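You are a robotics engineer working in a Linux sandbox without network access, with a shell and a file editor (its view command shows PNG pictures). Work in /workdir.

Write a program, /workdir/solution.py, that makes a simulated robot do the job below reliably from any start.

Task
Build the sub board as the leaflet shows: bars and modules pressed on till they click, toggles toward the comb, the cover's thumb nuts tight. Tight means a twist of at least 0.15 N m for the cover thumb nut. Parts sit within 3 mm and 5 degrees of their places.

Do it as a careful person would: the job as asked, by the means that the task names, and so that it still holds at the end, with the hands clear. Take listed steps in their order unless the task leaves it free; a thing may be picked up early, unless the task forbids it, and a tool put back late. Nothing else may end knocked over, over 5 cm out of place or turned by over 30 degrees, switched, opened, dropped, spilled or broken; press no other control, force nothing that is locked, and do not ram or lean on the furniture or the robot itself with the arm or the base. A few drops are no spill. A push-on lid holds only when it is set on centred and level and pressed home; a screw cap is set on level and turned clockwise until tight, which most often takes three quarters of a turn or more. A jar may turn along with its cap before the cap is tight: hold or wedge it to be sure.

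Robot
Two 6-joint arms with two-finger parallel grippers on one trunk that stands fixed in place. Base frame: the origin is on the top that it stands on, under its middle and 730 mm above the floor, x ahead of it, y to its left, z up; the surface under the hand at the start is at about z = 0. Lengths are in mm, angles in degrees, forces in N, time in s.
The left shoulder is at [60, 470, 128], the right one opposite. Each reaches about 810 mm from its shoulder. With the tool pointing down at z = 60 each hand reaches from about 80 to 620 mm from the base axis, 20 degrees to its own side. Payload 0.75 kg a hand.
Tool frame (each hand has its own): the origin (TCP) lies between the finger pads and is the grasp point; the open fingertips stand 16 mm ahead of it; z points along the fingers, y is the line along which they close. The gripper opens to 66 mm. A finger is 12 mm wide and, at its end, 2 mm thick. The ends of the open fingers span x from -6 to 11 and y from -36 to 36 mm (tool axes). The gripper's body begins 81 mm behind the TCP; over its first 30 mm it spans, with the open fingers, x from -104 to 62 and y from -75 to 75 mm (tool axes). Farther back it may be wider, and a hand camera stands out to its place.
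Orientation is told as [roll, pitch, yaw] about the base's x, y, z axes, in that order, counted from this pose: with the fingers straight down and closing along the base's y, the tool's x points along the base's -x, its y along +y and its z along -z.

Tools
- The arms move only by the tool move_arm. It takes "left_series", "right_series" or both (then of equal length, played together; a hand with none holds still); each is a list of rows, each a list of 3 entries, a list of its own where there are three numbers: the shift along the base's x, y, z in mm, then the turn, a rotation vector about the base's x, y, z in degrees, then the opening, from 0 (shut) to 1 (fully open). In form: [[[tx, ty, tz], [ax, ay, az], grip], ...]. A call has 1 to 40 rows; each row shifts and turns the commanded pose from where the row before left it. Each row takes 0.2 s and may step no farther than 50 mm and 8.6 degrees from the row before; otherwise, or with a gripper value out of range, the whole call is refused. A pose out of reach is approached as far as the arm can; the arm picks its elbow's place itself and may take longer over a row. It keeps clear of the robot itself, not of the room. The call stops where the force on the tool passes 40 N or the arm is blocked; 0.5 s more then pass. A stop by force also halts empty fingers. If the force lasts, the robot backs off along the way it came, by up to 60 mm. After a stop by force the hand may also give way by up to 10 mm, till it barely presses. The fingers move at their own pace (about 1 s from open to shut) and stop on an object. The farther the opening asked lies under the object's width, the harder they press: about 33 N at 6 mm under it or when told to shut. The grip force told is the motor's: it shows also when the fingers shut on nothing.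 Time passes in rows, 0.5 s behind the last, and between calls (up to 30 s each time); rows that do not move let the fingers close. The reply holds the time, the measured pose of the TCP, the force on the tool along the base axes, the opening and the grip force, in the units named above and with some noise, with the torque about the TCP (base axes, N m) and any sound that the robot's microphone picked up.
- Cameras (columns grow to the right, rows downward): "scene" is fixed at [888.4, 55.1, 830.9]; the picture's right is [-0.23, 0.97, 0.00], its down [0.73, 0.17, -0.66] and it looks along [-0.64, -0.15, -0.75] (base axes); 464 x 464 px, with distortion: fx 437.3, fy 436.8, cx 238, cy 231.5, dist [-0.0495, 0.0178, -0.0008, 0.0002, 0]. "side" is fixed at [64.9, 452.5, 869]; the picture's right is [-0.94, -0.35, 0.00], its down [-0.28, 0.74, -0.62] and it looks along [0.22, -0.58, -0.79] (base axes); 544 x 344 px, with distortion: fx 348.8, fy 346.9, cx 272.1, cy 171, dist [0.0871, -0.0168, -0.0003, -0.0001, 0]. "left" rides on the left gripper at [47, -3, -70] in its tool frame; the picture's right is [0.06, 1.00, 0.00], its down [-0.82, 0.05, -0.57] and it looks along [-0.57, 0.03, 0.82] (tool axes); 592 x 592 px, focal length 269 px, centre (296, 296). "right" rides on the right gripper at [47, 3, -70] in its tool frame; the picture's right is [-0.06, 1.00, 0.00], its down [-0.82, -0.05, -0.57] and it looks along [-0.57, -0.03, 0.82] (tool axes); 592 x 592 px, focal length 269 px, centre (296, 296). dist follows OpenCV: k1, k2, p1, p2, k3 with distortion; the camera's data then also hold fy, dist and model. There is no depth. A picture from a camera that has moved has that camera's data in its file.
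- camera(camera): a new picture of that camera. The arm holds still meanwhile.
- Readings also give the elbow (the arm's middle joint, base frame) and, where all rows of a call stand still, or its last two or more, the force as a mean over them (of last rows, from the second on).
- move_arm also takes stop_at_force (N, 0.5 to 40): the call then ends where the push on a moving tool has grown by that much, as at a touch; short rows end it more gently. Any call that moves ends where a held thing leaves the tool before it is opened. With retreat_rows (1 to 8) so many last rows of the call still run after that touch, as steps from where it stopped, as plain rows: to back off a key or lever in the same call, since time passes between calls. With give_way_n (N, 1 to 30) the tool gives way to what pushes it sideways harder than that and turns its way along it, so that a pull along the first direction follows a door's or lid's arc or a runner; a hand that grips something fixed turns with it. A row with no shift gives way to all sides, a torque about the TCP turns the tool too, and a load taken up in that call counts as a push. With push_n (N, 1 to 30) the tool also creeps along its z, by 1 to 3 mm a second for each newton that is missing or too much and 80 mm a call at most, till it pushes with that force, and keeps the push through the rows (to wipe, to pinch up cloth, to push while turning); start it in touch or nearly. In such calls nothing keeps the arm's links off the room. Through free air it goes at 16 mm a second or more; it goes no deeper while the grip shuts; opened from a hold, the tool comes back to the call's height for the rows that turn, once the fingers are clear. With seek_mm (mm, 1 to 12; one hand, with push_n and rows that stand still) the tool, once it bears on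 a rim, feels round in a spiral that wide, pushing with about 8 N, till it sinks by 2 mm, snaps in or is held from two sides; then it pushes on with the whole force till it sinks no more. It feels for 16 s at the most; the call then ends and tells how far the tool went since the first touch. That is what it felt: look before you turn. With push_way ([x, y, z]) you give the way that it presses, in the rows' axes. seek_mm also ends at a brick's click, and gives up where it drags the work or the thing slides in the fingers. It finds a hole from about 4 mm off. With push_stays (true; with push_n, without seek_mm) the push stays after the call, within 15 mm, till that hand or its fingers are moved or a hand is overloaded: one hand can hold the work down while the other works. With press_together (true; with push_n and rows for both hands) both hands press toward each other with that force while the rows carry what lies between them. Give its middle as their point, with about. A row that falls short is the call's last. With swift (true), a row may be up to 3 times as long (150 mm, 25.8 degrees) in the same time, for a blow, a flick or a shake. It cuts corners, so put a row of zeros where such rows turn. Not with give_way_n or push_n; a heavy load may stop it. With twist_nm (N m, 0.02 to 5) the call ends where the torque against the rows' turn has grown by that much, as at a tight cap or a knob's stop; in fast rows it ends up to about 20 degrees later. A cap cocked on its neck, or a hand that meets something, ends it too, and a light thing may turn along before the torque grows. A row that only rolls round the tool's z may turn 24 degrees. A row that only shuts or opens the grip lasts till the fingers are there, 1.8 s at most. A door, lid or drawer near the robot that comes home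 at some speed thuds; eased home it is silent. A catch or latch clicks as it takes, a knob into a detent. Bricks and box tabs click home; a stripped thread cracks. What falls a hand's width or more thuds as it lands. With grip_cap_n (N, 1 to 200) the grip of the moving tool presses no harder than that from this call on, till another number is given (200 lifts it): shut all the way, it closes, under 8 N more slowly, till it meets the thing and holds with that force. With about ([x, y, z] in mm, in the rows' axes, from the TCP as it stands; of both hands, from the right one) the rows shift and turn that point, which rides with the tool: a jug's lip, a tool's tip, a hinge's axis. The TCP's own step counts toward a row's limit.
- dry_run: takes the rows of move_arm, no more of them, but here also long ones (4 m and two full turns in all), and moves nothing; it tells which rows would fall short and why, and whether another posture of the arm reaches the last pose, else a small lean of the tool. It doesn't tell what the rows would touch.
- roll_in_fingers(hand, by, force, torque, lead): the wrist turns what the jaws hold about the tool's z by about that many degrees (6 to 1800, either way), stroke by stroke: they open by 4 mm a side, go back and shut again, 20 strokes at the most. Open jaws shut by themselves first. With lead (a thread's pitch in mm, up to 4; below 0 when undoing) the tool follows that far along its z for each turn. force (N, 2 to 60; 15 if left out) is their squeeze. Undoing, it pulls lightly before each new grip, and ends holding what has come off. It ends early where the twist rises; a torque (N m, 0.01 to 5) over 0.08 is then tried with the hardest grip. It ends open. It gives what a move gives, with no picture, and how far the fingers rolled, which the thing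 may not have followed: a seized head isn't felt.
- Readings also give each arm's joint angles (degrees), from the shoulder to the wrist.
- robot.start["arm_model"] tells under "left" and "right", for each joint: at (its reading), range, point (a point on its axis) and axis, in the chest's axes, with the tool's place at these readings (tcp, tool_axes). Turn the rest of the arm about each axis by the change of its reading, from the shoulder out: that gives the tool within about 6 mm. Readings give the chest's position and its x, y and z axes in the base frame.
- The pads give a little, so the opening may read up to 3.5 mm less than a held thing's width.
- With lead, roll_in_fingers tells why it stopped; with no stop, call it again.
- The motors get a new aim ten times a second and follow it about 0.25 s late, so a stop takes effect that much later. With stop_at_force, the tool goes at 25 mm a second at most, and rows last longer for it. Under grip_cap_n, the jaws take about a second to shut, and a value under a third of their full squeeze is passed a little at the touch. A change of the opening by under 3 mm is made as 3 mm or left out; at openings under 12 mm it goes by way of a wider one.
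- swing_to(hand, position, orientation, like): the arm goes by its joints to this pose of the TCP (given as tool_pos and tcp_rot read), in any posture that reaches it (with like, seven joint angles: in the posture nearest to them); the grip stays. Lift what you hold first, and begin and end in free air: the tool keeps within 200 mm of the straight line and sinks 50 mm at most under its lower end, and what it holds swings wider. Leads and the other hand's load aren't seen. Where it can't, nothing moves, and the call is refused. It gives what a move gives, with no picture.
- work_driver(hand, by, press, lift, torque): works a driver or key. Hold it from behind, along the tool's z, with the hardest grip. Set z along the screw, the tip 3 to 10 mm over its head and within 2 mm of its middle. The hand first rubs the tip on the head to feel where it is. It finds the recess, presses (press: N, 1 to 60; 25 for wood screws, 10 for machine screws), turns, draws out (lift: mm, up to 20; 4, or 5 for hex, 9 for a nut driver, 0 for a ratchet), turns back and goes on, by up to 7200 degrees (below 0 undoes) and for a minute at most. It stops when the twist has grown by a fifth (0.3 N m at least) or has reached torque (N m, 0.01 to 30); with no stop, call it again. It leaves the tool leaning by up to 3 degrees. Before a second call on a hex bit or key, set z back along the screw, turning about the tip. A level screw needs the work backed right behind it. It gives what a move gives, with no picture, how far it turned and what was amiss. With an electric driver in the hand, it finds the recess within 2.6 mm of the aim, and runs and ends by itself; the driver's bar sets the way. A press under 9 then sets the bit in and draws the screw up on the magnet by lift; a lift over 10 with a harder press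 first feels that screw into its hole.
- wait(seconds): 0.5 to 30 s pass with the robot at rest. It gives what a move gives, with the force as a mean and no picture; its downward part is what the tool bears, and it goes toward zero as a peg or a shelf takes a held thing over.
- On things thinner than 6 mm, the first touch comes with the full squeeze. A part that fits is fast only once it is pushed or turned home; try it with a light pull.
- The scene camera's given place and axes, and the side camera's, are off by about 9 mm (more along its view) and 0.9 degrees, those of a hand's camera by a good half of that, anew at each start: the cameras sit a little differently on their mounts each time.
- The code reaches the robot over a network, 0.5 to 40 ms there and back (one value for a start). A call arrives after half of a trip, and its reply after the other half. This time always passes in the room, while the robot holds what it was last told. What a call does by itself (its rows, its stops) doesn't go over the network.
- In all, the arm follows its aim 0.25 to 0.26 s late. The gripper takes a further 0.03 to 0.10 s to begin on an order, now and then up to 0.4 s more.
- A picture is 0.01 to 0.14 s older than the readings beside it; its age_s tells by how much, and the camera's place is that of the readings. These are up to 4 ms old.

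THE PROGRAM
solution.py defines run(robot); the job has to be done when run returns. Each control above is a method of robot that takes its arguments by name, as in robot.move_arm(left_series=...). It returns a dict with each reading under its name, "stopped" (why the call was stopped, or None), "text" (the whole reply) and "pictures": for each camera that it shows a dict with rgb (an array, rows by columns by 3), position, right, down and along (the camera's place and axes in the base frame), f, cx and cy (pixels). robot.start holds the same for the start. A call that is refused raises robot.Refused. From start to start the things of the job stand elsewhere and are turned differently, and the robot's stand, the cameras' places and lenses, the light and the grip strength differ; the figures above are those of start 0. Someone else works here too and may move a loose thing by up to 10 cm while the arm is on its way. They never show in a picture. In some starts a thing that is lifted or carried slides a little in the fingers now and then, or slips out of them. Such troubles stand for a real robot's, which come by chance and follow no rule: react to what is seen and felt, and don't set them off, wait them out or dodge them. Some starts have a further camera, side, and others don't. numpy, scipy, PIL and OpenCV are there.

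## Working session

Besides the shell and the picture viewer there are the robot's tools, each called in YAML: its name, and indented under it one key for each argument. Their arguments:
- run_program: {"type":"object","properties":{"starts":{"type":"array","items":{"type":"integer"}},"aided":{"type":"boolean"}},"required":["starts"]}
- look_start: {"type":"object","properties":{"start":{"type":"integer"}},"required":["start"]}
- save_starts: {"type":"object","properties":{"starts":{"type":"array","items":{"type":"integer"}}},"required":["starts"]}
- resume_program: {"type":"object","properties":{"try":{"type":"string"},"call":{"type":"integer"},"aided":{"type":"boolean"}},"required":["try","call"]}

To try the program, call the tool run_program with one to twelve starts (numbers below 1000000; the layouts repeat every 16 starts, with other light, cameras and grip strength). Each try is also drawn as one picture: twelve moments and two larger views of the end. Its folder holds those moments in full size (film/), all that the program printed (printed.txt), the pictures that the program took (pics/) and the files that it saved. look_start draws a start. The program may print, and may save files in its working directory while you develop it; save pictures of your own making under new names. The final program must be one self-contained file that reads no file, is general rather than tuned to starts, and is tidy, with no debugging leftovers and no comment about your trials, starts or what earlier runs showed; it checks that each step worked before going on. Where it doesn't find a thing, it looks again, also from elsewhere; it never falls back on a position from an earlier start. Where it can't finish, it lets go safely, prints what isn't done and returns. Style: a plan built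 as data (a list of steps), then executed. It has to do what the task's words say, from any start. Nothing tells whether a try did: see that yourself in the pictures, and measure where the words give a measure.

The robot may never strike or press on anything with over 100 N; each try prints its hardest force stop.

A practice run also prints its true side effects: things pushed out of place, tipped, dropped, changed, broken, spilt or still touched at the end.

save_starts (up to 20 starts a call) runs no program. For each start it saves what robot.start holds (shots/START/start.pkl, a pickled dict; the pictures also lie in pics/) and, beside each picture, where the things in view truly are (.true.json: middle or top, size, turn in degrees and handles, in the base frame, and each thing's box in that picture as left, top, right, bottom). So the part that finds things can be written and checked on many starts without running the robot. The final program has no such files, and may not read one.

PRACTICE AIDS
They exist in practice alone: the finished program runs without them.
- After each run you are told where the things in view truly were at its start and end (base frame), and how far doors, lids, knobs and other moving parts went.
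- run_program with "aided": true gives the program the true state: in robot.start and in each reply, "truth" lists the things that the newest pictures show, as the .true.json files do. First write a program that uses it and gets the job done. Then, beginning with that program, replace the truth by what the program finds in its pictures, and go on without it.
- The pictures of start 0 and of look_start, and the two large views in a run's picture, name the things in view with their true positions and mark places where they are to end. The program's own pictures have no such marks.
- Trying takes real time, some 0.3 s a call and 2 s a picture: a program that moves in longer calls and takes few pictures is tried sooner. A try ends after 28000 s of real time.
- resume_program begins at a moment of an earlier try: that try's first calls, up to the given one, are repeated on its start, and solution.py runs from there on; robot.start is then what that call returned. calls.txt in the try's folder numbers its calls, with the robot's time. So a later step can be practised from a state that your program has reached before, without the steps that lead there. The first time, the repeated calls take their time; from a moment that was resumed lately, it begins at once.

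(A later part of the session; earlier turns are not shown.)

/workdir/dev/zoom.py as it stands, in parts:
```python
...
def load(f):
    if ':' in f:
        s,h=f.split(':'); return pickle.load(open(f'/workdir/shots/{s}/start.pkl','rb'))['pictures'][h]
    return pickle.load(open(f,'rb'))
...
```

```bash
cd /workdir; cat dev/src/10_geometry.py dev/src/30_vision.py
```

```text
import itertools
from collections import namedtuple

import cv2
import numpy as np
from scipy.spatial import ConvexHull
from scipy.spatial.transform import Rotation

# ----------------------------------------------------------------------------------------------
# Poses: 4 x 4 matrices, in mm and degrees
# ----------------------------------------------------------------------------------------------
X, Y, Z = np.eye(3)
RAD = np.pi / 180


def unit(v):
    v = np.asarray(v, float)
    return v / np.maximum(np.linalg.norm(v, axis=-1, keepdims=True), 1e-12)


def turn(rotvec):
    return Rotation.from_rotvec(np.asarray(rotvec, float), degrees=True).as_matrix()


def rotvec(matrix):
    return Rotation.from_matrix(matrix).as_rotvec(degrees=True)


def pose(place=(0, 0, 0), axes=np.eye(3)):
    result = np.eye(4)
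    result[:3, :3], result[:3, 3] = axes, place
    return result


def inverse(frame):
    return pose(-frame[:3, :3].T @ frame[:3, 3], frame[:3, :3].T)


def carry(frame, points):
    return np.asarray(points, float) @ frame[:3, :3].T + frame[:3, 3]


def shifted(frame, shift):
    return pose(frame[:3, 3] + shift, frame[:3, :3])


def nudged(frame, step):
    """The frame shifted by step[:3] and turned about its own origin by step[3:]."""
    return pose(frame[:3, 3] + step[:3], turn(step[3:]) @ frame[:3, :3])


def offset(frame, start):
    """The step that nudges start to frame."""
    return np.r_[frame[:3, 3] - start[:3, 3], rotvec(frame[:3, :3] @ start[:3, :3].T)]


def angle(a, b):
    return np.degrees(np.arccos(np.clip(np.sum(unit(a) * unit(b), axis=-1), -1, 1)))


def swing(start, end):
    """The smallest turn that takes one direction to another."""
    axis = np.cross(start, end)
    if np.linalg.norm(axis) < 1e-9:
        axis = np.cross(start, X if abs(unit(start)[0]) < 0.9 else Y)
    return turn(unit(axis) * angle(start, end))


def skew(v):
    return np.array([[0, -v[2], v[1]], [v[2], 0, -v[0]], [-v[1], v[0], 0]])


# ----------------------------------------------------------------------------------------------
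# Shapes made of boxes and upright rods
# ----------------------------------------------------------------------------------------------
COLOURS = {
    'wood': (190, 165, 120), 'board': (105, 82, 70), 'strip': (170, 138, 95), 'white': (195, 193, 186),
    'case': (178, 178, 175), 'grey': (118, 121, 127), 'black': (48, 48, 48), 'steel': (150, 150, 152),
    'brass': (150, 105, 35), 'copper': (130, 58, 28), 'red': (175, 42, 42), 'yellow': (215, 175, 45),
    'blue': (55, 88, 160), 'orange': (225, 110, 45), 'green': (48, 125, 62), 'paper': (175, 167, 155)}
MATERIALS = list(COLOURS)
PALETTE = np.array(list(COLOURS.values()), float)
PAINT = 0.04
Solid = namedtuple('Solid', 'low high material round sharp')


def box(x, y, z, material, sharp=True):
    """A box from three ranges; a single number stands for a width about zero."""
    spans = np.array([sorted(s) if np.ndim(s) else (-s / 2, s / 2) for s in (x, y, z)], float)
    return Solid(spans[:, 0], spans[:, 1], material, False, sharp)


def rod(x, y, diameter, z, material, sharp=True):
    return box(around(x, diameter), around(y, diameter), z, material, sharp)._replace(round=True)


def around(middle, width):
    return middle - width / 2, middle + width / 2


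def paint(z):
    return z, z + PAINT


class Shape:
    """Solids, and the sample points along their edges and along thin dark lines."""

    def __init__(self, solids, spacing, lines=()):
        self.solids = solids
        self.low = np.array([s.low for s in solids])
        self.high = np.array([s.high for s in solids])
        self.round = np.array([s.round for s in solids])
        self.material = np.array([MATERIALS.index(s.material) for s in solids])
        self.bounds = np.array([self.low.min(0), self.high.max(0)])
        self.middle = self.bounds.mean(0)
        self.radius = np.linalg.norm(self.bounds[1] - self.middle)
        self.spacing = spacing
        runs = [run for i, s in enumerate(solids) if s.sharp for run in self._runs(i, s)]
        runs += [self._run(-1, np.array(a, float), np.array(b, float)) for a, b in lines]
        runs = np.vstack(runs + [np.zeros((0, 7))])
        runs = runs[np.unique(np.round(runs[:, :6] * 4), axis=0, return_index=True)[1]]
        runs = runs[self.distance(runs[:, :3]) > -0.1]
        self.points, self.tangents, self.owner = runs[:, :3], runs[:, 3:6], runs[:, 6].astype(int)

    def _run(self, owner, start, end):
        count = int(round(np.linalg.norm(end - start) / self.spacing))
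        along = (np.arange(count)[:, None] + 0.5) / max(count, 1)
        return np.c_[start + along * (end - start), np.tile(np.r_[unit(end - start), owner], (count, 1))]

    def _runs(self, owner, solid):
        low, high = solid.low, solid.high
        levels = [high[2]] if high[2] - low[2] < 0.3 else [low[2], high[2]]
        if solid.round:
            radius, middle = (high[0] - low[0]) / 2, (low + high) / 2
            count = max(10, int(2 * np.pi * radius / self.spacing))
            a = np.arange(count) * 2 * np.pi / count
            for z in levels:
                yield np.c_[middle[0] + radius * np.cos(a), middle[1] + radius * np.sin(a), 0 * a + z,
                            -np.sin(a), np.cos(a), 0 * a, 0 * a + owner]
            return
        for z in levels:
            for y in (low[1], high[1]):
                yield self._run(owner, np.array([low[0], y, z]), np.array([high[0], y, z]))
            for x in (low[0], high[0]):
                yield self._run(owner, np.array([x, low[1], z]), np.array([x, high[1], z]))
        for x, y in itertools.product((low[0], high[0]), (low[1], high[1])):
            yield self._run(owner, np.array([x, y, low[2]]), np.array([x, y, high[2]]))

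    def edges(self, eye):
        """Points, tangents and owners of all edges, with the rods' outlines as seen from eye."""
        runs = [np.c_[self.points, self.tangents, self.owner]]
        for i in np.flatnonzero(self.round & (self.high[:, 2] - self.low[:, 2] > 2)):
            middle, radius = (self.low[i, :2] + self.high[i, :2]) / 2, (self.high[i, 0] - self.low[i, 0]) / 2
            away = eye[:2] - middle
            if self.solids[i].sharp and np.hypot(*away) > 1.05 * radius:
                for a in np.arctan2(away[1], away[0]) + np.array([1, -1]) * np.arccos(radius / np.hypot(*away)):
                    foot = middle + radius * np.array([np.cos(a), np.sin(a)])
                    runs.append(self._run(i, np.r_[foot, self.low[i, 2]], np.r_[foot, self.high[i, 2]]))
        runs = np.vstack(runs)
        return runs[:, :3], runs[:, 3:6], runs[:, 6].astype(int)

    def distance(self, points):
        """Signed distance of points from the nearest solid."""
        half = (self.high - self.low) / 2
        rel = np.abs(points[:, None] - (self.low + half))
        gap = rel - half
        if self.round.any():
            gap[:, self.round, 0] = np.hypot(rel[:, self.round, 0], rel[:, self.round, 1]) - half[self.round, 0]
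            gap[:, self.round, 1] = -1e3
        outside = np.sqrt((np.maximum(gap, 0) ** 2).sum(2))
        return (outside + np.minimum(gap.max(2), 0)).min(1)

    def cast(self, eye, rays):
        """For each ray from eye: how far it runs, and the solid and the normal that it meets."""
        slope = (1 / np.where(np.abs(rays) < 1e-9, 1e-9, rays)).astype(np.float32)
        near, far = [], []
        for k in range(3):
            a = slope[:, k, None] * (self.low[:, k] - eye[k]).astype(np.float32)
            b = slope[:, k, None] * (self.high[:, k] - eye[k]).astype(np.float32)
            near.append(np.minimum(a, b))
            far.append(np.maximum(a, b))
        if self.round.any():
            rel = eye[:2] - (self.low + self.high)[self.round, :2] / 2
            flat = np.maximum((rays[:, :2] ** 2).sum(1), 1e-12)[:, None]
            mid = -(rays[:, :2] @ rel.T) / flat
            square = mid ** 2 - ((rel ** 2).sum(1) - ((self.high - self.low)[self.round, 0] / 2) ** 2) / flat
            half = np.where(square > 0, np.sqrt(np.abs(square)), -1.0)
            for k in range(2):
                near[k][:, self.round], far[k][:, self.round] = mid - half, mid + half
        enter = np.maximum(np.maximum(near[0], near[1]), near[2])
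        enter[(enter > np.minimum(np.minimum(far[0], far[1]), far[2])) | (enter <= 0)] = np.inf
        rows, solid = np.arange(len(rays)), enter.argmin(1)
        depth = enter[rows, solid]
        axis = np.argmax([n[rows, solid] for n in near], axis=0)
        normal = -np.eye(3)[axis] * np.sign(rays)
        side = self.round[solid] & (axis < 2) & np.isfinite(depth)
        if side.any():
            spot = eye + rays[side] * depth[side, None] - (self.low + self.high)[solid[side]] / 2
            normal[side] = unit(spot * [1, 1, 0])
        return depth, solid, normal


class Body:
    def __init__(self, name, shape, frame=None):
        self.name, self.shape, self.frame = name, shape, frame

    def middle(self):
        return carry(self.frame, self.shape.middle)

    def moved(self, frame):
        return Body(self.name, self.shape, frame)


Hits = namedtuple('Hits', 'depth body material normal')


def cast(bodies, eye, rays):
    """What each ray meets first among the bodies."""
    count = len(rays)
    hits = Hits(np.full(count, np.inf), np.full(count, -1), np.full(count, -1), np.zeros((count, 3)))
    for index, body in enumerate(bodies):
        start, way = carry(inverse(body.frame), eye), rays @ body.frame[:3, :3]
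        with np.errstate(divide='ignore', invalid='ignore'):
            a, b = (body.shape.bounds[0] - start) / way, (body.shape.bounds[1] - start) / way
        enter, leave = np.minimum(a, b).max(1), np.maximum(a, b).min(1)
        rows = np.flatnonzero((enter <= leave) & (leave > 0) & (enter < hits.depth))
        if len(rows):
            depth, solid, normal = body.shape.cast(start, way[rows])
            first = depth < hits.depth[rows]
            rows = rows[first]
            hits.depth[rows], hits.body[rows] = depth[first], index
            hits.material[rows] = body.shape.material[solid[first]]
            hits.normal[rows] = normal[first] @ body.frame[:3, :3].T
    return hits
# ----------------------------------------------------------------------------------------------
# Pictures, and fitting shapes to their edges
# ----------------------------------------------------------------------------------------------
class View:
    """A picture, its camera's frame, and the fingers that stand in front of it."""

    def __init__(self, picture, frame, blinds=()):
        self.rgb = np.asarray(picture['rgb'], np.float32)
        self.focal = picture['f']
        self.centre = np.array([picture['cx'], picture['cy']]) - 0.5
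        if np.any(picture.get('dist', 0)):
            lens = np.array([[self.focal, 0, self.centre[0]], [0, picture['fy'], self.centre[1]], [0, 0, 1]])
            ideal = lens.copy()
            ideal[1, 1] = self.focal
            self.rgb = cv2.undistort(self.rgb, lens, np.asarray(picture['dist'], float), None, ideal)
        self.size = np.array(self.rgb.shape[1::-1])
        self.frame, self.blinds = frame, blinds

    @property
    def eye(self):
        return self.frame[:3, 3]

    def project(self, points):
        local = carry(inverse(self.frame), points)
        depth = local[..., 2]
        return self.centre + self.focal * local[..., :2] / np.maximum(depth, 1e-3)[..., None], depth

    def inside(self, pixels, margin=0):
        return np.all((pixels >= margin) & (pixels <= self.size - 1 - margin), axis=-1)

    def local_rays(self, pixels):
        return np.c_[(pixels - self.centre) / self.focal, np.ones(len(pixels))]

    def rays(self, pixels):
        return self.local_rays(pixels) @ self.frame[:3, :3].T

    def blind_depth(self, pixels):
        """How far along each pixel's ray a finger begins."""
        rays, depth = self.local_rays(pixels), np.full(len(pixels), np.inf)
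        for planes in self.blinds:
            rate = rays @ planes[:, :3].T
            reach = -planes[:, 3] / np.where(np.abs(rate) < 1e-9, 1e-9, rate)
            enter = np.where(rate < 0, reach, 0).max(1)
            leave = np.where(rate >= 0, reach, np.inf).min(1)
            depth = np.where(enter < leave, np.minimum(depth, enter), depth)
        return depth

    def sample(self, pixels):
        grid = pixels.astype(np.float32).reshape(len(pixels), -1, 2)
        values = cv2.remap(self.rgb, grid, None, cv2.INTER_LINEAR, borderMode=cv2.BORDER_REPLICATE)
        return values.reshape(pixels.shape[:-1] + (3,))


Edges = namedtuple('Edges', 'points tangents owner contrast weight')


def image_normals(view, points, tangents):
    pixels, depth = view.project(points)
    way = unit(view.project(points + 0.1 * tangents)[0] - pixels)
    return pixels, np.c_[-way[:, 1], way[:, 0]], depth


def seen_edges(view, body, scene, most=700):
    """The body's edge points that show in the view, and the change of colour expected across each."""
    points, tangents, owner = body.shape.edges(carry(inverse(body.frame), view.eye))
    world, way = carry(body.frame, points), tangents @ body.frame[:3, :3].T
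    pixels, normals, depth = image_normals(view, world, way)
    length = np.linalg.norm(np.cross(way, unit(world - view.eye)), axis=1) * body.shape.spacing * view.focal
    length /= np.maximum(depth, 1)
    rows = np.flatnonzero(view.inside(pixels, 4) & (depth > 15) & (length > 0.25))
    rows = rows[::len(rows) // (4 * most) + 1]
    across = np.array([-1.4, -0.12, 0.12, 1.4])
    probes = (pixels[rows, None] + across[:, None] * normals[rows, None]).reshape(-1, 2)
    hits = cast([body] + [b for b in scene if b.name != body.name], view.eye, view.rays(probes))
    reach, material, own = hits.depth.reshape(-1, 4), hits.material.reshape(-1, 4), hits.body.reshape(-1, 4) == 0
    facing, depth = hits.normal.reshape(-1, 4, 3), depth[rows]
    reach = np.minimum(reach, 1e5)

    def differ(i, j, jump):
        return ((material[:, i] != material[:, j]) | ((facing[:, i] * facing[:, j]).sum(1) < 0.6)
                | (np.abs(reach[:, i] - reach[:, j]) > jump))

    line = owner[rows] < 0
    slack = 0.5 + depth / 200
    on_it = ((np.abs(reach[:, 1:3] - depth[:, None]) < slack[:, None]) & own[:, 1:3]).any(1)
    good = on_it & (reach[:, 1:3].min(1) > depth - slack) & (line | differ(1, 2, 2 * slack))
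    wide = (pixels[rows, None] + np.array([-3, 3])[:, None] * normals[rows, None]).reshape(-1, 2)
    good &= view.blind_depth(wide).reshape(-1, 2).min(1) > depth
    colour = PALETTE[material] * (0.8 + 0.2 * facing[..., 2:])
    contrast = np.log(colour[:, 2] / colour[:, 1])
    same = material[:, 1] == material[:, 2]
    contrast[(material[:, 1:3] < 0).any(1) | line] = 0
    weight = np.minimum(length[rows] / 4, 1.0) * np.where(same & ~line, 0.4, 1.0)
    weight *= np.where(differ(0, 1, 12 * slack) | differ(2, 3, 12 * slack), 0.25, 1.0)
    keep = np.flatnonzero(good)
    keep = keep[::len(keep) // most + 1]
    rows = rows[keep]
    return Edges(points[rows], tangents[rows], owner[rows], contrast[keep], weight[keep])


STEP = 0.5


def edge_profiles(view, pixels, normals, edges, span):
    """How well the picture shows each edge, at half-pixel steps across it."""
    steps = np.arange(-span - 2.5, span + 2.6, STEP)
    line = pixels[:, None] + steps[:, None] * normals[:, None]
    along = 1.3 * np.c_[normals[:, 1], -normals[:, 0]][:, None]
    colour = (view.sample(line) + view.sample(line + along) + view.sample(line - along)) / 3
    x = np.arange(-5, 6) * STEP
    bell = np.exp(-x ** 2 / (2 * 0.7 ** 2))
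    level = cv2.filter2D(colour, -1, np.full((1, 11), 1 / 11))[:, 5:-5] + 25
    slope = cv2.filter2D(colour, -1, (x * bell / (x * x * bell).sum())[None])[:, 5:-5]
    slope /= cv2.blur(level, (21, 1))
    size = np.linalg.norm(edges.contrast, axis=1)[:, None]
    signed = (slope * unit(edges.contrast)[:, None]).sum(2)
    doubt = np.clip(1 - size / 1.2, 0.1, 1)
    response = np.maximum(signed, 0) * (1 - doubt) + doubt * np.linalg.norm(slope, axis=2)
    dark = edges.owner < 0
    if dark.any():
        curve = (x * x - (x * x * bell).sum() / bell.sum()) * bell
        ridge = cv2.filter2D(colour[dark], -1, (curve / np.abs(curve).sum())[None])[:, 5:-5] / level[dark]
        response[dark] = 3 * np.maximum(ridge.mean(2), 0)
    return response ** 2 / (response ** 2 + 0.06 ** 2), response


def profile_peaks(quality, response, span):
    """Offsets of the profiles' peaks, and their strength (zero where there is no peak)."""
    left, mid, right = response[:, :-2], response[:, 1:-1], response[:, 2:]
    peak = (mid > left) & (mid >= right)
    fine = np.where(peak, 0.5 * (right - left) / np.maximum(2 * mid - left - right, 1e-9), 0)
    places = (np.arange(1, response.shape[1] - 1) + fine) * STEP - span
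    beside = cv2.dilate(mid, np.ones((1, 11), np.uint8))
    strength = np.where(peak, quality[:, 1:-1] * mid / np.maximum(beside, 1e-9), 0)
    best = np.argsort(-strength, axis=1)[:, :8]
    return np.take_along_axis(places, best, 1), np.take_along_axis(strength, best, 1)


def edge_rates(view, world, normals, pivot):
    """Pixels that each edge point moves across its edge as its body is nudged about pivot."""
    local = carry(inverse(view.frame), world)
    push = np.c_[normals, -(normals * local[:, :2]).sum(1) / local[:, 2]] * (view.focal / local[:, 2:])
    push = push @ view.frame[:3, :3].T
    return np.c_[push, np.cross(world - pivot, push) * RAD]


def match_peaks(places, strength, expected, width):
    """Each edge point's likeliest offset, and how far to trust it."""
    odds = strength * np.exp(-0.5 * ((places - expected[:, None]) / width) ** 2)
    best = odds.argmax(1)
    rows = np.arange(len(best))
    return places[rows, best], odds[rows, best] ** 2 / (odds.sum(1) + 0.15) ** 2 * 1.3, odds[rows, best]


Fit = namedtuple('Fit', 'step spread score support')
PIXEL_NOISE = 1.3


def fit_step(rates, weight, quality, response, span, mean, spread, rng, search):
    """The small step, near a prior, that best lays edge points on their peaks."""
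    places, strength = profile_peaks(quality, response, span)
    stiffness = np.linalg.inv(spread)
    starts = [np.zeros(6)]
    if search:
        some = np.arange(len(weight))[::len(weight) // 250 + 1]
        blur = max(1.2, span / 12)
        soft = cv2.GaussianBlur(cv2.dilate(quality[some], np.ones((1, 3), np.uint8)), (0, 1), blur / STEP)
        trials = mean + rng.normal(size=(search, 6)) @ np.linalg.cholesky(spread).T
        for narrow in (0.35, 0.15, 0):
            moves = trials @ rates[some].T
            index = np.clip(np.rint((moves + span) / STEP), 0, soft.shape[1] - 1).astype(int)
            worth = (soft[np.arange(len(some)), index] * (np.abs(moves) < span)) @ weight[some]
            worth *= 1 - 0.004 * (((trials - mean) @ stiffness) * (trials - mean)).sum(1)
            order, leaders = np.argsort(-worth)[:300], []
            while len(order) and len(leaders) < (24 if narrow else 5):
                leaders.append(order[0])
                order = order[np.sqrt(((moves[order] - moves[order[0]]) ** 2).mean(1)) > blur]
            trials = trials[leaders]
            if narrow:
                jitter = rng.normal(size=(len(trials), search // 40, 6)) @ np.linalg.cholesky(spread).T
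                jitter[:, 0] = 0
                trials = (trials[:, None] + narrow * jitter).reshape(-1, 6)
        starts += list(trials)
    fits = []
    for step in starts:
        for width in ((2.5, 2.0, 1.5, 1.2, 1.0, 0.8) if search else (1.5, 1.2, 1.0, 0.8, 0.8)):
            target, trust, _ = match_peaks(places, strength, rates @ step, width)
            scaled = rates.T * (trust * weight / PIXEL_NOISE ** 2)
            total = scaled @ rates + stiffness
            step = np.linalg.solve(total, scaled @ target + stiffness @ mean)
        score = match_peaks(places, strength, rates @ step, 0.8)[2] @ weight
        worth = score - 0.25 * (step - mean) @ stiffness @ (step - mean)
        fits.append((worth, Fit(step, np.linalg.inv(total), score / weight.sum(), weight.sum())))
    return max(fits, key=lambda f: f[0])[1]


def fit_frame(start, spread, measure, search=2000, rounds=3):
    """Fits a frame near start. measure(frame, span) gives rates, weights and profiles of edge points."""
    rng, frame, fit = np.random.default_rng(1), start, Fit(np.zeros(6), spread, 0.0, 0.0)
    wide = spread
    for k in range(rounds):
        hunt = search if k == 0 or (k == 1 and np.trace(wide) > 0) else 0
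        found = measure(frame, wide if hunt else None)
        if found is None:
            return start, Fit(np.zeros(6), spread, 0.0, 0.0)
        rates, weight, quality, response, span = found
        mean = offset(start, frame)
        fit = fit_step(rates, weight, quality, response, span, mean if k == 0 or not hunt else 0 * mean,
                       wide if hunt else spread, rng, hunt)
        frame = nudged(frame, fit.step)
        wide = spread * (0.12 if span > 14 and k == 0 and rounds > 3 else 0)
    return frame, fit


def measure_edges(groups, spread, sign=1):
    """Profiles for groups of (view, world points, world tangents, edges, pivot)."""
    placed = []
    for view, world, way, edges, pivot in groups:
        if len(world):
            pixels, normals, _ = image_normals(view, world, way)
            placed.append((view, pixels, normals, edges, sign * edge_rates(view, world, normals, pivot)))
    if sum(len(p[1]) for p in placed) < 8:
        return None
    rates = np.vstack([p[4] for p in placed])
    span = 5
    if spread is not None:
        span = int(np.clip(2.6 * np.percentile(np.sqrt(((rates @ spread) * rates).sum(1)), 80) + 2, 6, 60))
    profiles = [edge_profiles(*p[:4], span) for p in placed]
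    return (rates, np.concatenate([p[3].weight for p in placed]), np.vstack([p[0] for p in profiles]),
            np.vstack([p[1] for p in profiles]), span)


def edge_group(view, body, scene, pivot, most=700):
    edges = seen_edges(view, body, scene, most)
    return view, carry(body.frame, edges.points), edges.tangents @ body.frame[:3, :3].T, edges, pivot


def fit_camera(view, marks, scene, spread, search=2000, rounds=3):
    """Moves the view's camera so that the marks, bodies with known places, match the picture."""
    def measure(frame, wide):
        view.frame = frame
        return measure_edges([edge_group(view, mark, scene, view.eye) for mark in marks], wide, -1)

    view.frame, fit = fit_frame(view.frame, spread, measure, search, rounds)
    return fit


def fit_body(views, body, scene, spread, search=2000, rounds=3):
    """The body's frame that matches the views best. It turns about its middle, as spread says."""
    centre = pose(body.shape.middle)

    def measure(frame, wide):
        trial = body.moved(frame @ inverse(centre))
        return measure_edges([edge_group(view, trial, scene, frame[:3, 3], 400) for view in views], wide)

    frame, fit = fit_frame(body.frame @ centre, spread, measure, search, rounds)
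    return frame @ inverse(centre), fit


def doubt(shift, rotation, axes=np.eye(3)):
    """A covariance for nudges, from standard deviations along and about the given axes."""
    both = np.kron(np.eye(2), axes)
    return both @ np.diag(np.r_[np.ones(3) * shift, np.ones(3) * rotation] ** 2) @ both.T
```

```bash
cd /workdir; cat dev/base.py dev/kin0.py dev/zoom.py dev/fing1.py dev/mont.py
```

```text
import numpy as np, cv2, pickle, time
from scipy.spatial.transform import Rotation as Rot
R0 = np.diag([-1.0, 1.0, -1.0])
def rpy(r, p, y): return Rot.from_euler('xyz', [r, p, y], degrees=True).as_matrix() @ R0
def to_rpy(R): return Rot.from_matrix(R @ R0.T).as_euler('xyz', degrees=True)
LOG = []
class X:
    def __init__(s, robot):
        s.r = robot; s.last = robot.start; s.grip = {'left': 1.0, 'right': 1.0}; s.n = 0
        s.cmd = {h: s.pose(h) for h in s.grip}
    def pose(s, h): return np.array(s.last[h + '_tool_pos']), rpy(*s.last[h + '_tcp_rot'])
    def call(s, name, **kw):
        r = getattr(s.r, name)(**kw)
        if 'left_tool_pos' in r: s.last = r
        LOG.append((name, kw, {k: v for k, v in r.items() if k != 'pictures'}, dict(s.cmd)))
        return r
    def save(s): pickle.dump(LOG, open('log.pkl', 'wb'))
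    def show(s, h, tag=''):
        r = s.last
        print(tag, 't', r['time'], r[h + '_tool_pos'], r[h + '_tcp_rot'], 'F', r[h + '_ft_force'], 'op', r[h + '_opening'], r[h + '_grasp_force'], r['stopped'], [l for l in r['text'].split('\n') if not l.startswith(('left_', 'right_', 'chest', 'time')) and 'joints allow' not in l])
    def rel(s, h, d, rv=(0, 0, 0), n=None, hold=0, grip=None, step=30, **kw):
        d = np.array(d, float); rv = np.array(rv, float)
        if grip is not None: s.grip[h] = grip
        n = n or int(max(1, np.ceil(np.linalg.norm(d) / step), np.ceil(np.linalg.norm(rv) / 7)))
        rows = [[list(d / n), list(rv / n), s.grip[h]]] * n + [[[0, 0, 0], [0, 0, 0], s.grip[h]]] * hold
        p, R = s.cmd[h]
        s.cmd[h] = (p + d, Rot.from_rotvec(rv, degrees=True).as_matrix() @ R)
        return s.call('move_arm', **{h + '_series': rows}, **kw)
    def goto(s, h, p, R, **kw):
        p0, Rc = s.cmd[h]
        return s.rel(h, np.array(p) - p0, Rot.from_matrix(R @ Rc.T).as_rotvec(degrees=True), **kw)
    def pic(s, cam, tag):
        r = s.call('camera', camera=cam)
        d = dict(r['pictures'][cam]); d['read'] = {k: v for k, v in s.last.items() if k != 'pictures'}; d['cam'] = cam
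        pickle.dump(d, open(f'p{s.n:03d}_{cam[0]}_{tag}.pkl', 'wb')); s.n += 1
        return d
import numpy as np,pickle
from scipy.spatial.transform import Rotation as Rot
R0 = np.diag([-1.0, 1.0, -1.0])
def rpy(r, p, y): return Rot.from_euler('xyz', [r, p, y], degrees=True).as_matrix() @ R0
def Rz(a): return Rot.from_euler('z',a,degrees=True).as_matrix()
def Ry(a): return Rot.from_euler('y',a,degrees=True).as_matrix()
def Rx(a): return Rot.from_euler('x',a,degrees=True).as_matrix()
P=dict(L1=305.94,a=11.31,L2=300.,L3=199.7,zs=127.9)
def fk(h,q,P=P):
    sg=1 if h=='right' else -1
    S=np.array([60,-470*sg,P['zs']])
    A=Rz(sg*q[0]); B=A@Ry(q[1]+P['a']); C=A@Ry(q[1]+q[2])
    W=S+B[:,2]*P['L1']+C[:,2]*P['L2']
    D=C@Rz(sg*q[3])@Ry(q[4])@Rz(sg*q[5])
    return W+D[:,2]*P['L3'],D
def ik(h,p,R,P=P):
    sg=1 if h=='right' else -1
    S=np.array([60,-470*sg,P['zs']])
    W=p-R[:,2]*P['L3']-S
    q1=np.degrees(np.arctan2(W[1],W[0])); r=np.hypot(W[0],W[1]); d=np.linalg.norm(W)
    L1,L2=P['L1'],P['L2']
    e=np.arccos(np.clip((d*d-L1*L1-L2*L2)/(2*L1*L2),-1,1))
    b=np.arctan2(r,W[2])-np.arctan2(L2*np.sin(e),L1+L2*np.cos(e))
    q2=np.degrees(b)-P['a']; q4=np.degrees(b+e)-q2
    M=(Rz(q1)@Ry(q2+q4)).T@R
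    a,b,c=Rot.from_matrix(M).as_euler('ZYZ',degrees=True)
    return np.array([sg*q1,q2,q4,sg*a,b,sg*c])
if __name__=='__main__':
    np.set_printoptions(precision=2,suppress=True,linewidth=200)
    L=pickle.load(open('runs/004_start0/log.pkl','rb'))
    prev={}
    for name,kw,r,cmd in L:
        if name!='move_arm': continue
        h='left' if 'left_series' in kw else 'right'
        q=np.delete(r[h+'_joint angles'],2)
        p,R=fk(h,q)
        qc=ik(h,*cmd[h])
        e=p-r[h+'_tool_pos']; er=Rot.from_matrix(R@rpy(*r[h+'_tcp_rot']).T).as_rotvec(degrees=True)
        print(h[0],np.round(e,1),np.round(er,1),'q',np.round(q),'dir',np.sign(qc-prev.get(h,qc)).astype(int),'q-qc',q-qc)
        prev[h]=qc
import sys,pickle,numpy as np,cv2
def load(f):
    if ':' in f:
        s,h=f.split(':'); return pickle.load(open(f'/workdir/shots/{s}/start.pkl','rb'))['pictures'][h]
    return pickle.load(open(f,'rb'))
def zoom(rgb,x0,y0,x1,y1,sc,gamma=.6,grid=20):
    # upright (flipped) coordinates
    im=rgb[::-1,::-1,::-1][y0:y1,x0:x1]
    im=cv2.resize((255*(im/255.)**gamma).astype(np.uint8),None,fx=sc,fy=sc,interpolation=cv2.INTER_CUBIC)
    for x in range((x0//grid+1)*grid,x1,grid):
        X=int((x-x0+.5)*sc); cv2.line(im,(X,0),(X,8),(0,255,255),1); cv2.putText(im,str(x),(X-12,20),0,0.38,(0,255,255),1)
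    for y in range((y0//grid+1)*grid,y1,grid):
        Y=int((y-y0+.5)*sc); cv2.line(im,(0,Y),(8,Y),(0,255,255),1); cv2.putText(im,str(y),(10,Y+4),0,0.38,(0,255,255),1)
        for x in range((x0//grid+1)*grid,x1,grid): cv2.circle(im,(int((x-x0+.5)*sc),Y),1,(0,255,255),-1)
    return im
import sys,pickle,glob; sys.path.insert(0,'dev')
exec(open('dev/src/10_geometry.py').read()); exec(open('dev/src/30_vision.py').read())
from zoom import load
np.set_printoptions(precision=2,suppress=True,linewidth=200)
def mount(h):
    s=1 if h=='right' else -1
    al=unit([-.572,-.035*s,.82]); r=np.array([-.06*s,1,0.]); r=unit(r-al*(r@al))
    return pose([47.4,3*s,-70],np.c_[r,np.cross(al,r),al])
V=np.array([(-4.4,.3,16),(4.4,.4,16),(-28.7,6.9,-53.7),(22.,6,-25),(-1.2,2.1,-2.9),(-20.6,7.3,-56.1),(15.6,6.5,-38.9)])
# T1 T2 F N H0 H1 K
V[3]=V[1]+(np.array([32.3,5.2,-58])-V[1])*0+np.array([15,13,-42.])
LINES=[(0,2,.03,.95,24,1),(0,1,.2,.8,4,1),(1,3,.04,.85,20,1),(4,5,.05,.9,12,.4),(1,6,.1,.9,8,.15)]
def samples(V,op):
    P=[];U=[];W=[];S=[]
    for s in (1,-1):
        for a,b,t0,t1,n,w in LINES:
            for t in np.linspace(t0,t1,n):
                P.append(((1-t)*V[a]+t*V[b])*[1,s,1]+[0,s*op/2,0]); U.append(unit(V[b]-V[a])*[1,s,1]); W.append(w)
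    return np.array(P),np.array(U),np.array(W)
def cal(views,V,start,spread,search,rounds):
    def measure(frame,wide):
        g=[]
        for v,op in views:
            v.frame=frame; P,U,W=samples(V,op); px,d=v.project(P); k=v.inside(px,4)
            g.append((v,P[k],U[k],Edges(P[k],U[k],np.zeros(k.sum(),int),np.zeros((k.sum(),3)),W[k]),v.eye))
        return measure_edges(g,wide,-1)
    return fit_frame(start,spread,measure,search,rounds)
sets=[]
for h in ('right','left'):
    fs=sorted(glob.glob(f'runs/006_start8/p00?_{h[0]}_g*.pkl'))[:4]
    sets.append([h,[(View(load(f),None),load(f)['read'][h+'_opening']) for f in fs],nudged(mount(h),np.array([3.3,-1.4,-11.6,0,0,0]) if h=='right' else np.array([-8.7,0,9,0,0,0]))])
def refine(sets,V,iters):
    for it in range(iters):
        n=len(sets); A=[];b=[]
        for i,(h,views,F) in enumerate(sets):
            for v,op in views:
                v.frame=F; P,U,W=samples(V,op); px,nm,d=image_normals(v,P,U); k=v.inside(px,4)
                E=Edges(P[k],U[k],np.zeros(k.sum(),int),np.zeros((k.sum(),3)),W[k])
                q,r=edge_profiles(v,px[k],nm[k],E,12); pl,st=profile_peaks(q,r,12)
                t,tr,_=match_peaks(pl,st,np.zeros(k.sum()),max(.8,6*.7**it) if iters>8 else 1)
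                J=np.zeros((k.sum(),6*n+V.size)); J[:,6*i:6*i+6]=-edge_rates(v,P[k],nm[k],v.eye)
                for j in range(V.size):
                    V2=V.copy(); V2.flat[j]+=.01; J[:,6*n+j]=((v.project(samples(V2,op)[0])[0]-px)*nm).sum(1)[k]/.01
                w=np.sqrt(tr*W[k]); A.append(J*w[:,None]); b.append(t*w)
            J=np.zeros((6,6*n+V.size)); Rm=mount(h)[:3,:3]; S=np.zeros((6,6)); S[:3,:3]=np.diag([1/3,1/3,1/8])@Rm.T*.3; S[3:,3:]=np.eye(3)/.4*.3
            J[:,6*i:6*i+6]=S; A.append(J); b.append(-S@offset(F,mount(h)))
        J=np.zeros((V.size+2,6*n+V.size)); J[:V.size,6*n:]=np.eye(V.size)*.1; J[-2,6*n+np.array([2,5])]=10; J[-1,6*n+np.array([0,3])]=10
        A.append(J); b.append(np.r_[np.zeros(V.size),10*(32-V[0,2]-V[1,2]),-10*(V[0,0]+V[1,0])])
        A=np.vstack(A); b=np.concatenate(b); x=np.linalg.lstsq(A,b,rcond=None)[0]
        for i in range(n): sets[i][2]=nudged(sets[i][2],x[6*i:6*i+6])
        V=V+x[6*n:].reshape(-1,3)
    print('rms',np.sqrt(np.mean((A@x-b)**2))); print(V); return V
V=refine(sets,V,14)
for s in range(16):
    for h in ('right','left'):
        v=View(load(f'{s}:{h}'),None); M=mount(h)
        F,fit=cal([(v,66.)],V,M,doubt([3,3,8],.4,M[:3,:3]),4000,5); sets.append([h,[(v,66.)],F])
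        if fit.score<.6: print(s,h,fit.score)
V=refine(sets,V,6)
D=np.array([np.r_[mount(h)[:3,:3].T@offset(F,mount(h))[:3],offset(F,mount(h))[3:]] for h,v,F in sets[2:]])
for k in (0,1): print('mean',D[k::2].mean(0),'std',D[k::2].std(0),'max',abs(D[k::2]).max(0))
ims=[]
for h,views,F in sets[:2]+sets[2:6]:
    v,op=views[len(views)//2]; v.frame=F; im=(255*(v.rgb/255)**.6).astype(np.uint8)[:,:,::-1].copy()
    for p in v.project(samples(V,op)[0])[0]: cv2.circle(im,tuple(np.int32(p*16)),12,(0,255,0),-1,cv2.LINE_AA,4)
    ims.append(im[::-1,::-1][:400])
cv2.imwrite('v/c.png',np.vstack([np.hstack(ims[:3]),np.hstack(ims[3:])]))
import sys,pickle,numpy as np,cv2
# usage: mont.py out cols scale files...
out,cols,sc=sys.argv[1],int(sys.argv[2]),float(sys.argv[3])
ims=[]
for f in sys.argv[4:]:
    if f.endswith('.pkl'): im=pickle.load(open(f,'rb'))['rgb'][:,:,::-1]
    else: im=cv2.imread(f)
    if im.shape[0]==592: im=im[::-1,::-1]
    im=cv2.resize(im,(int(592*sc),int(592*sc)),interpolation=cv2.INTER_CUBIC if sc>=1 else cv2.INTER_AREA)
    cv2.putText(im,f.split('/')[-1][:-4],(5,20),0,0.6,(0,255,255),1); ims.append(im)
while len(ims)%cols: ims.append(ims[0]*0)
cv2.imwrite(out,np.vstack([np.hstack(ims[i:i+cols]) for i in range(0,len(ims),cols)]))
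```

```bash
cd /workdir; ls runs/004_start0 runs/006_start8 runs/003_start0 | tr '\n' ' '; sed -n 1,45p truth_all.txt; python3 -c "
import json;d=json.load(open('shots/0/pics/000_scene.true.json'));print(json.dumps(d)[:2500])"
```

```text
runs/003_start0: calls.txt film film.png p000_leaf.pkl p001_leaf.pkl p002_leaf.pkl p003_leaf.pkl p004_leaf.pkl p005_leaf.pkl p006_leaf.pkl p007_leaf.pkl p008_leaf.pkl p009_leaf.pkl pics printed.txt solution.py  runs/004_start0: calls.txt film film.png log.pkl p000_r_enc.pkl p001_r_enc.pkl p002_r_enc.pkl p003_r_enc.pkl p004_r_enc.pkl p005_r_enc.pkl p006_r_enc.pkl p007_r_enc.pkl p008_r_enc.pkl p009_r_enc.pkl p010_r_enc.pkl p011_r_enc.pkl p012_r_enc.pkl p013_r_comb.pkl p014_r_comb.pkl p015_r_comb.pkl p016_r_bar.pkl p017_r_bar.pkl p018_r_cover.pkl p019_r_cover.pkl p020_r_cover.pkl p021_r_cover.pkl p022_r_entry.pkl p023_r_entry.pkl p024_r_entry.pkl p025_r_entry.pkl p026_r_entry.pkl p027_r_entry.pkl p028_r_nut.pkl p029_r_nut.pkl p030_r_home.pkl p031_l_mod.pkl p032_l_mod.pkl p033_l_mod.pkl p034_l_mod.pkl p035_l_mod.pkl p036_l_mod.pkl p037_l_mod.pkl p038_l_mod.pkl p039_l_mod.pkl p040_l_mod.pkl p041_l_mod.pkl p042_l_mod.pkl p043_l_mod.pkl p044_l_enc.pkl p045_l_enc.pkl p046_l_mod.pkl p047_l_mod.pkl p048_l_home.pkl p049_s_end.pkl pics printed.txt solution.py  runs/006_start8: calls.txt film film.png log.pkl p000_r_g1.pkl p001_l_g1.pkl p002_r_g0.75.pkl p003_l_g0.75.pkl p004_r_g0.5.pkl p005_l_g0.5.pkl p006_r_g0.25.pkl p007_l_g0.25.pkl p008_r_g0.pkl p009_l_g0.pkl p010_l_cross.pkl p011_l_cross45.pkl p012_l_cross90.pkl p013_l_cross135.pkl p014_l_cross180.pkl p015_l_cross90.pkl p016_l_cross0.pkl p017_l_cross-90.pkl p018_l_crossshut.pkl p019_r_bar.pkl p020_r_bar.pkl p021_r_bar.pkl p022_r_bar.pkl p023_r_comb.pkl p024_r_comb.pkl p025_r_comb.pkl p026_r_enc.pkl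 p027_l_mod.pkl p028_l_mod.pkl p029_l_mod.pkl p030_l_mod.pkl p031_l_mod.pkl p032_l_mod.pkl p033_l_mod.pkl pics printed.txt solution.py == start 0 16
   blank module [448, 37, 51] [17, 82, 72] -90 0 [15, 87] 
   cable entry [149, -305, 12] [36, 11, 23] -32 0 [0, 23] 
   cable entry [226, -472, 27] [36, 11, 23] -3 0 [15, 38] 
   cable entry [243, -320, 27] [36, 11, 23] 101 0 [15, 38] 
   comb busbar [426, -113, 30] [104, 25, 23] -90 0 [18, 41] 
   cover thumb nut [226, -560, 9] [25, 25, 17] 144 180 [0, 17] 
   earth bar [479, -207, 22] [70, 14, 26] 37 90 [15, 29] 
   earth leakage breaker [408, 112, 55] [35, 82, 80] -90 0 [15, 95] 
   main switch [484, 183, 33] [35, 82, 80] -83 90 [15, 50] 
   neutral bar [474, -29, 22] [70, 14, 26] -9 90 [15, 29] 
   six amp breaker [263, 215, 55] [17, 82, 80] -90 0 [15, 95] 
   sub board cover [408, -373, 43] [235, 180, 55] -90 0 [15, 70] 
   ten amp breaker [408, 272, 55] [17, 82, 80] -90 0 [15, 95] 
   twenty amp breaker [263, 87, 55] [17, 82, 80] -90 0 [15, 95] 
   twenty amp breaker [263, 277, 55] [17, 82, 80] -90 0 [15, 95] 
   twenty five amp breaker [263, 152, 55] [17, 82, 80] -90 0 [15, 95] 
== start 1 16
   blank module [448, 37, 51] [17, 82, 72] -90 0 [15, 87] 
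   cable entry [132, -197, 12] [36, 11, 23] -89 0 [0, 23] 
   cable entry [163, -330, 12] [36, 11, 23] 158 0 [0, 23] 
   cable entry [237, -509, 27] [36, 11, 23] 80 0 [15, 38] 
   comb busbar [435, -159, 29] [104, 25, 23] -96 3 [15, 44] 
   cover thumb nut [221, -257, 24] [25, 25, 17] 48 0 [15, 32] 
   earth bar [483, -156, 28] [70, 14, 26] -90 0 [15, 41] 
   earth leakage breaker [408, 112, 55] [35, 82, 80] -90 0 [15, 95] 
   main switch [496, 194, 33] [35, 82, 80] 1 90 [15, 50] 
   neutral bar [437, -21, 22] [70, 14, 26] 106 90 [15, 29] 
   six amp breaker [263, 215, 55] [17, 82, 80] -90 0 [15, 95] 
   sub board cover [408, -373, 43] [235, 180, 55] -90 0 [15, 70] 
   ten amp breaker [408, 272, 55] [17, 82, 80] -90 0 [15, 95] 
   twenty amp breaker [263, 87, 55] [17, 82, 80] -90 0 [15, 95] 
   twenty amp breaker [263, 277, 55] [17, 82, 80] -90 0 [15, 95] 
   twenty five amp breaker [263, 152, 55] [17, 82, 80] -90 0 [15, 95] 
== start 2 16
   blank module [448, -13, 51] [17, 82, 72] -90 0 [15, 87] 
   cable entry [181, -571, 12] [36, 11, 23] 158 0 [0, 23] 
   cable entry [215, -516, 27] [36, 11, 23] -159 0 [15, 38] 
   cable entry [236, -300, 27] [36, 11, 23] 117 0 [15, 38] 
   comb busbar [426, -163, 30] [104, 25, 23] -90 0 [18, 41] 
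   cover thumb nut [135, -244, 9] [25, 25, 17] 1 0 [0, 17] 
   earth bar [483, -206, 28] [70, 14, 26] -90 0 [15, 41] 
   earth leakage breaker [408, 62, 55] [35, 82, 80] -90 0 [15, 95] 
   main switch [491, 135, 33] [35, 82, 80] -45 90 [15, 50] 
   neutral bar [483, -120, 28] [70, 14, 26] -90 0 [15, 41] 
{"time_s": 0.0, "things": [{"name": "comb busbar", "centre": [426.0, -113.0, 30.0], "size": [104.0, 25.0, 23.0], "yaw": -90.0, "tilt": 0, "foot_top_z": [18.0, 41.0], "box": [181, 293, 230, 313]}, {"name": "cable entry", "centre": [149.0, -305.0, 12.0], "size": [36.0, 11.0, 23.0], "yaw": -32.0, "tilt": 0, "foot_top_z": [0.0, 23.0], "box": [160, 195, 174, 210]}, {"name": "cable entry", "centre": [243.0, -320.0, 27.0], "size": [36.0, 11.0, 23.0], "yaw": 101.0, "tilt": 0, "foot_top_z": [15.0, 38.0], "box": [139, 218, 156, 227]}, {"name": "cable entry", "centre": [226.0, -472.0, 27.0], "size": [36.0, 11.0, 23.0], "yaw": -3.0, "tilt": 0, "foot_top_z": [15.0, 38.0], "box": [89, 199, 100, 215]}, {"name": "sub board cover", "centre": [408.0, -373.0, 43.0], "size": [235.0, 180.0, 55.0], "yaw": -90.0, "tilt": 0, "foot_top_z": [15.0, 70.0], "box": [27, 223, 162, 318]}, {"name": "main switch", "centre": [484.0, 183.0, 33.0], "size": [35.0, 82.0, 80.0], "yaw": -83.0, "tilt": 90, "foot_top_z": [15.0, 50.0], "box": [322, 334, 368, 384]}, {"name": "earth leakage breaker", "centre": [408.0, 112.0, 55.0], "size": [35.0, 82.0, 80.0], "yaw": -90.0, "tilt": 0, "foot_top_z": [15.0, 95.0], "box": [300, 291, 327, 340]}, {"name": "twenty five amp breaker", "centre": [263.0, 152.0, 55.0], "size": [17.0, 82.0, 80.0], "yaw": -90.0, "tilt": 0, "foot_top_z": [15.0, 95.0], "box": [332, 244, 348, 286]}, {"name": "twenty amp breaker", "centre": [263.0, 277.0, 55.0], "size": [17.0, 82.0, 80.0], "yaw": -90.0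, "tilt": 0, "foot_top_z": [15.0, 95.0], "box": [387, 255, 405, 298]}, {"name": "twenty amp breaker", "centre": [263.0, 87.0, 55.0], "size": [17.0, 82.0, 80.0], "yaw": -90.0, "tilt": 0, "foot_top_z": [15.0, 95.0], "box": [303, 238, 319, 281]}, {"name": "ten amp breaker", "centre": [408.0, 272.0, 55.0], "size": [17.0, 82.0, 80.0], "yaw": -90.0, "tilt": 0, "foot_top_z": [15.0, 95.0], "box": [383, 308, 403, 356]}, {"name": "six amp breaker", "centre": [263.0, 215.0, 55.0], "size": [17.0, 82.0, 80.0], "yaw": -90.0, "tilt": 0, "foot_top_z": [15.0, 95.0], "box": [360, 249, 376, 292]}, {"name": "blank module", "centre": [448.0, 37.0, 51.0], "size": [17.0, 82.0, 72.0], "yaw": -90.0, "tilt": 0, "foot_top_z": [15.0, 87.0], "box": [265, 302, 283, 348]}, {"name": "earth bar", "centre": [479.0, -207.0, 22.0], "size": [70.0, 14.0, 26.0], "yaw": 37.0, "tilt": 90, "foot_top_z": [15.0, 29.0], "box": [147, 298, 168, 331]}, {"name": "neutral bar", "centre": [474.0, -29.0, 22.0], "size": [70.0, 14.0, 26.0], 
```

View /workdir/start0/pics/000_scene.png

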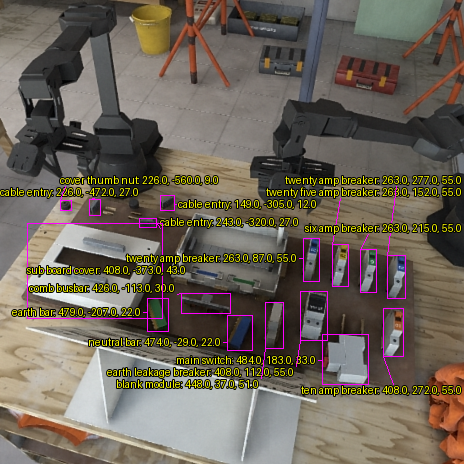

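```bash
cd /workdir; python3 dev/mont.py v/a.png 3 1 runs/004_start0/p00[0-5]*.pkl; python3 - <<'E'
import pickle,glob,numpy as np
for f in sorted(glob.glob('runs/004_start0/p0*.pkl')):
    d=pickle.load(open(f,'rb')); h=d['cam']
    if h in('left','right'): print(f[-14:-4],np.round(d['read'][h+'_tool_pos']).astype(int).tolist(),np.round(d['read'][h+'_tcp_rot']).astype(int).tolist(),end=' | ')
E
```

```text
p000_r_enc [251, -114, 229] [-1, 0, 0] | p001_r_enc [280, -113, 167] [-1, 14, 0] | p002_r_enc [260, -111, 112] [-1, 0, 0] | p003_r_enc [316, -114, 108] [-1, 0, 0] | p004_r_enc [326, -76, 74] [-1, 0, 0] | p005_r_enc [327, -130, 68] [-1, 0, 0] | p006_r_enc [326, -130, 117] [-1, 1, 0] | p007_r_enc [300, -178, 144] [1, 0, 90] | p008_r_enc [346, -131, 117] [1, 0, 90] | p009_r_enc [300, -91, 111] [0, 0, 90] | p010_r_enc [298, -112, 157] [2, 0, 135] | p011_r_enc [328, -112, 148] [1, -2, 180] | p012_r_enc [396, -112, 104] [1, -2, 180] | 013_r_comb [398, -112, 113] [2, 1, 90] | 014_r_comb [419, -170, 79] [2, 1, 90] | 015_r_comb [408, -115, 76] [0, 0, 0] | p016_r_bar [448, -200, 67] [-1, 1, 0] | p017_r_bar [438, -202, 113] [0, 2, 45] | 18_r_cover [332, -372, 228] [0, 0, 0] | 19_r_cover [375, -373, 149] [0, 10, 0] | 20_r_cover [300, -373, 128] [0, 0, 0] | 21_r_cover [396, -301, 167] [-1, -1, -90] | 22_r_entry [230, -320, 130] [0, 0, 0] | 23_r_entry [230, -320, 75] [0, 0, 0] | 24_r_entry [238, -331, 70] [0, 0, 60] | 25_r_entry [237, -331, 70] [0, -1, 100] | 26_r_entry [169, -300, 72] [1, 0, 100] | 27_r_entry [234, -400, 128] [0, 0, 0] | p028_r_nut [240, -541, 82] [0, 0, 0] | p029_r_nut [241, -560, 53] [0, 0, -30] | 030_r_home [298, -400, 227] [0, 0, 0] | p031_l_mod [232, 180, 206] [0, 0, 0] | p032_l_mod [248, 153, 145] [-1, 0, 0] | p033_l_mod [260, 155, 140] [-2, 0, -90] | p034_l_mod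 [263, 309, 141] [-2, 0, -90] | p035_l_mod [261, 340, 98] [-2, 0, -90] | p036_l_mod [338, 273, 138] [-2, 0, -90] | p037_l_mod [404, 334, 94] [-2, 0, -90] | p038_l_mod [402, 233, 143] [-2, 0, -90] | p039_l_mod [403, 143, 143] [-2, 0, -90] | p040_l_mod [377, 114, 136] [0, 0, 0] | p041_l_mod [438, 192, 129] [0, 1, 0] | p042_l_mod [456, 192, 138] [-2, 1, -45] | p043_l_mod [398, 63, 137] [-1, 0, -30] | p044_l_enc [279, -1, 154] [-1, 2, -60] | p045_l_enc [160, -1, 154] [1, 0, 0] | p046_l_mod [160, 100, 110] [0, 0, 0] | p047_l_mod [160, 199, 116] [0, 0, 0] | 048_l_home [298, 300, 233] [-1, 0, 0] | 
```

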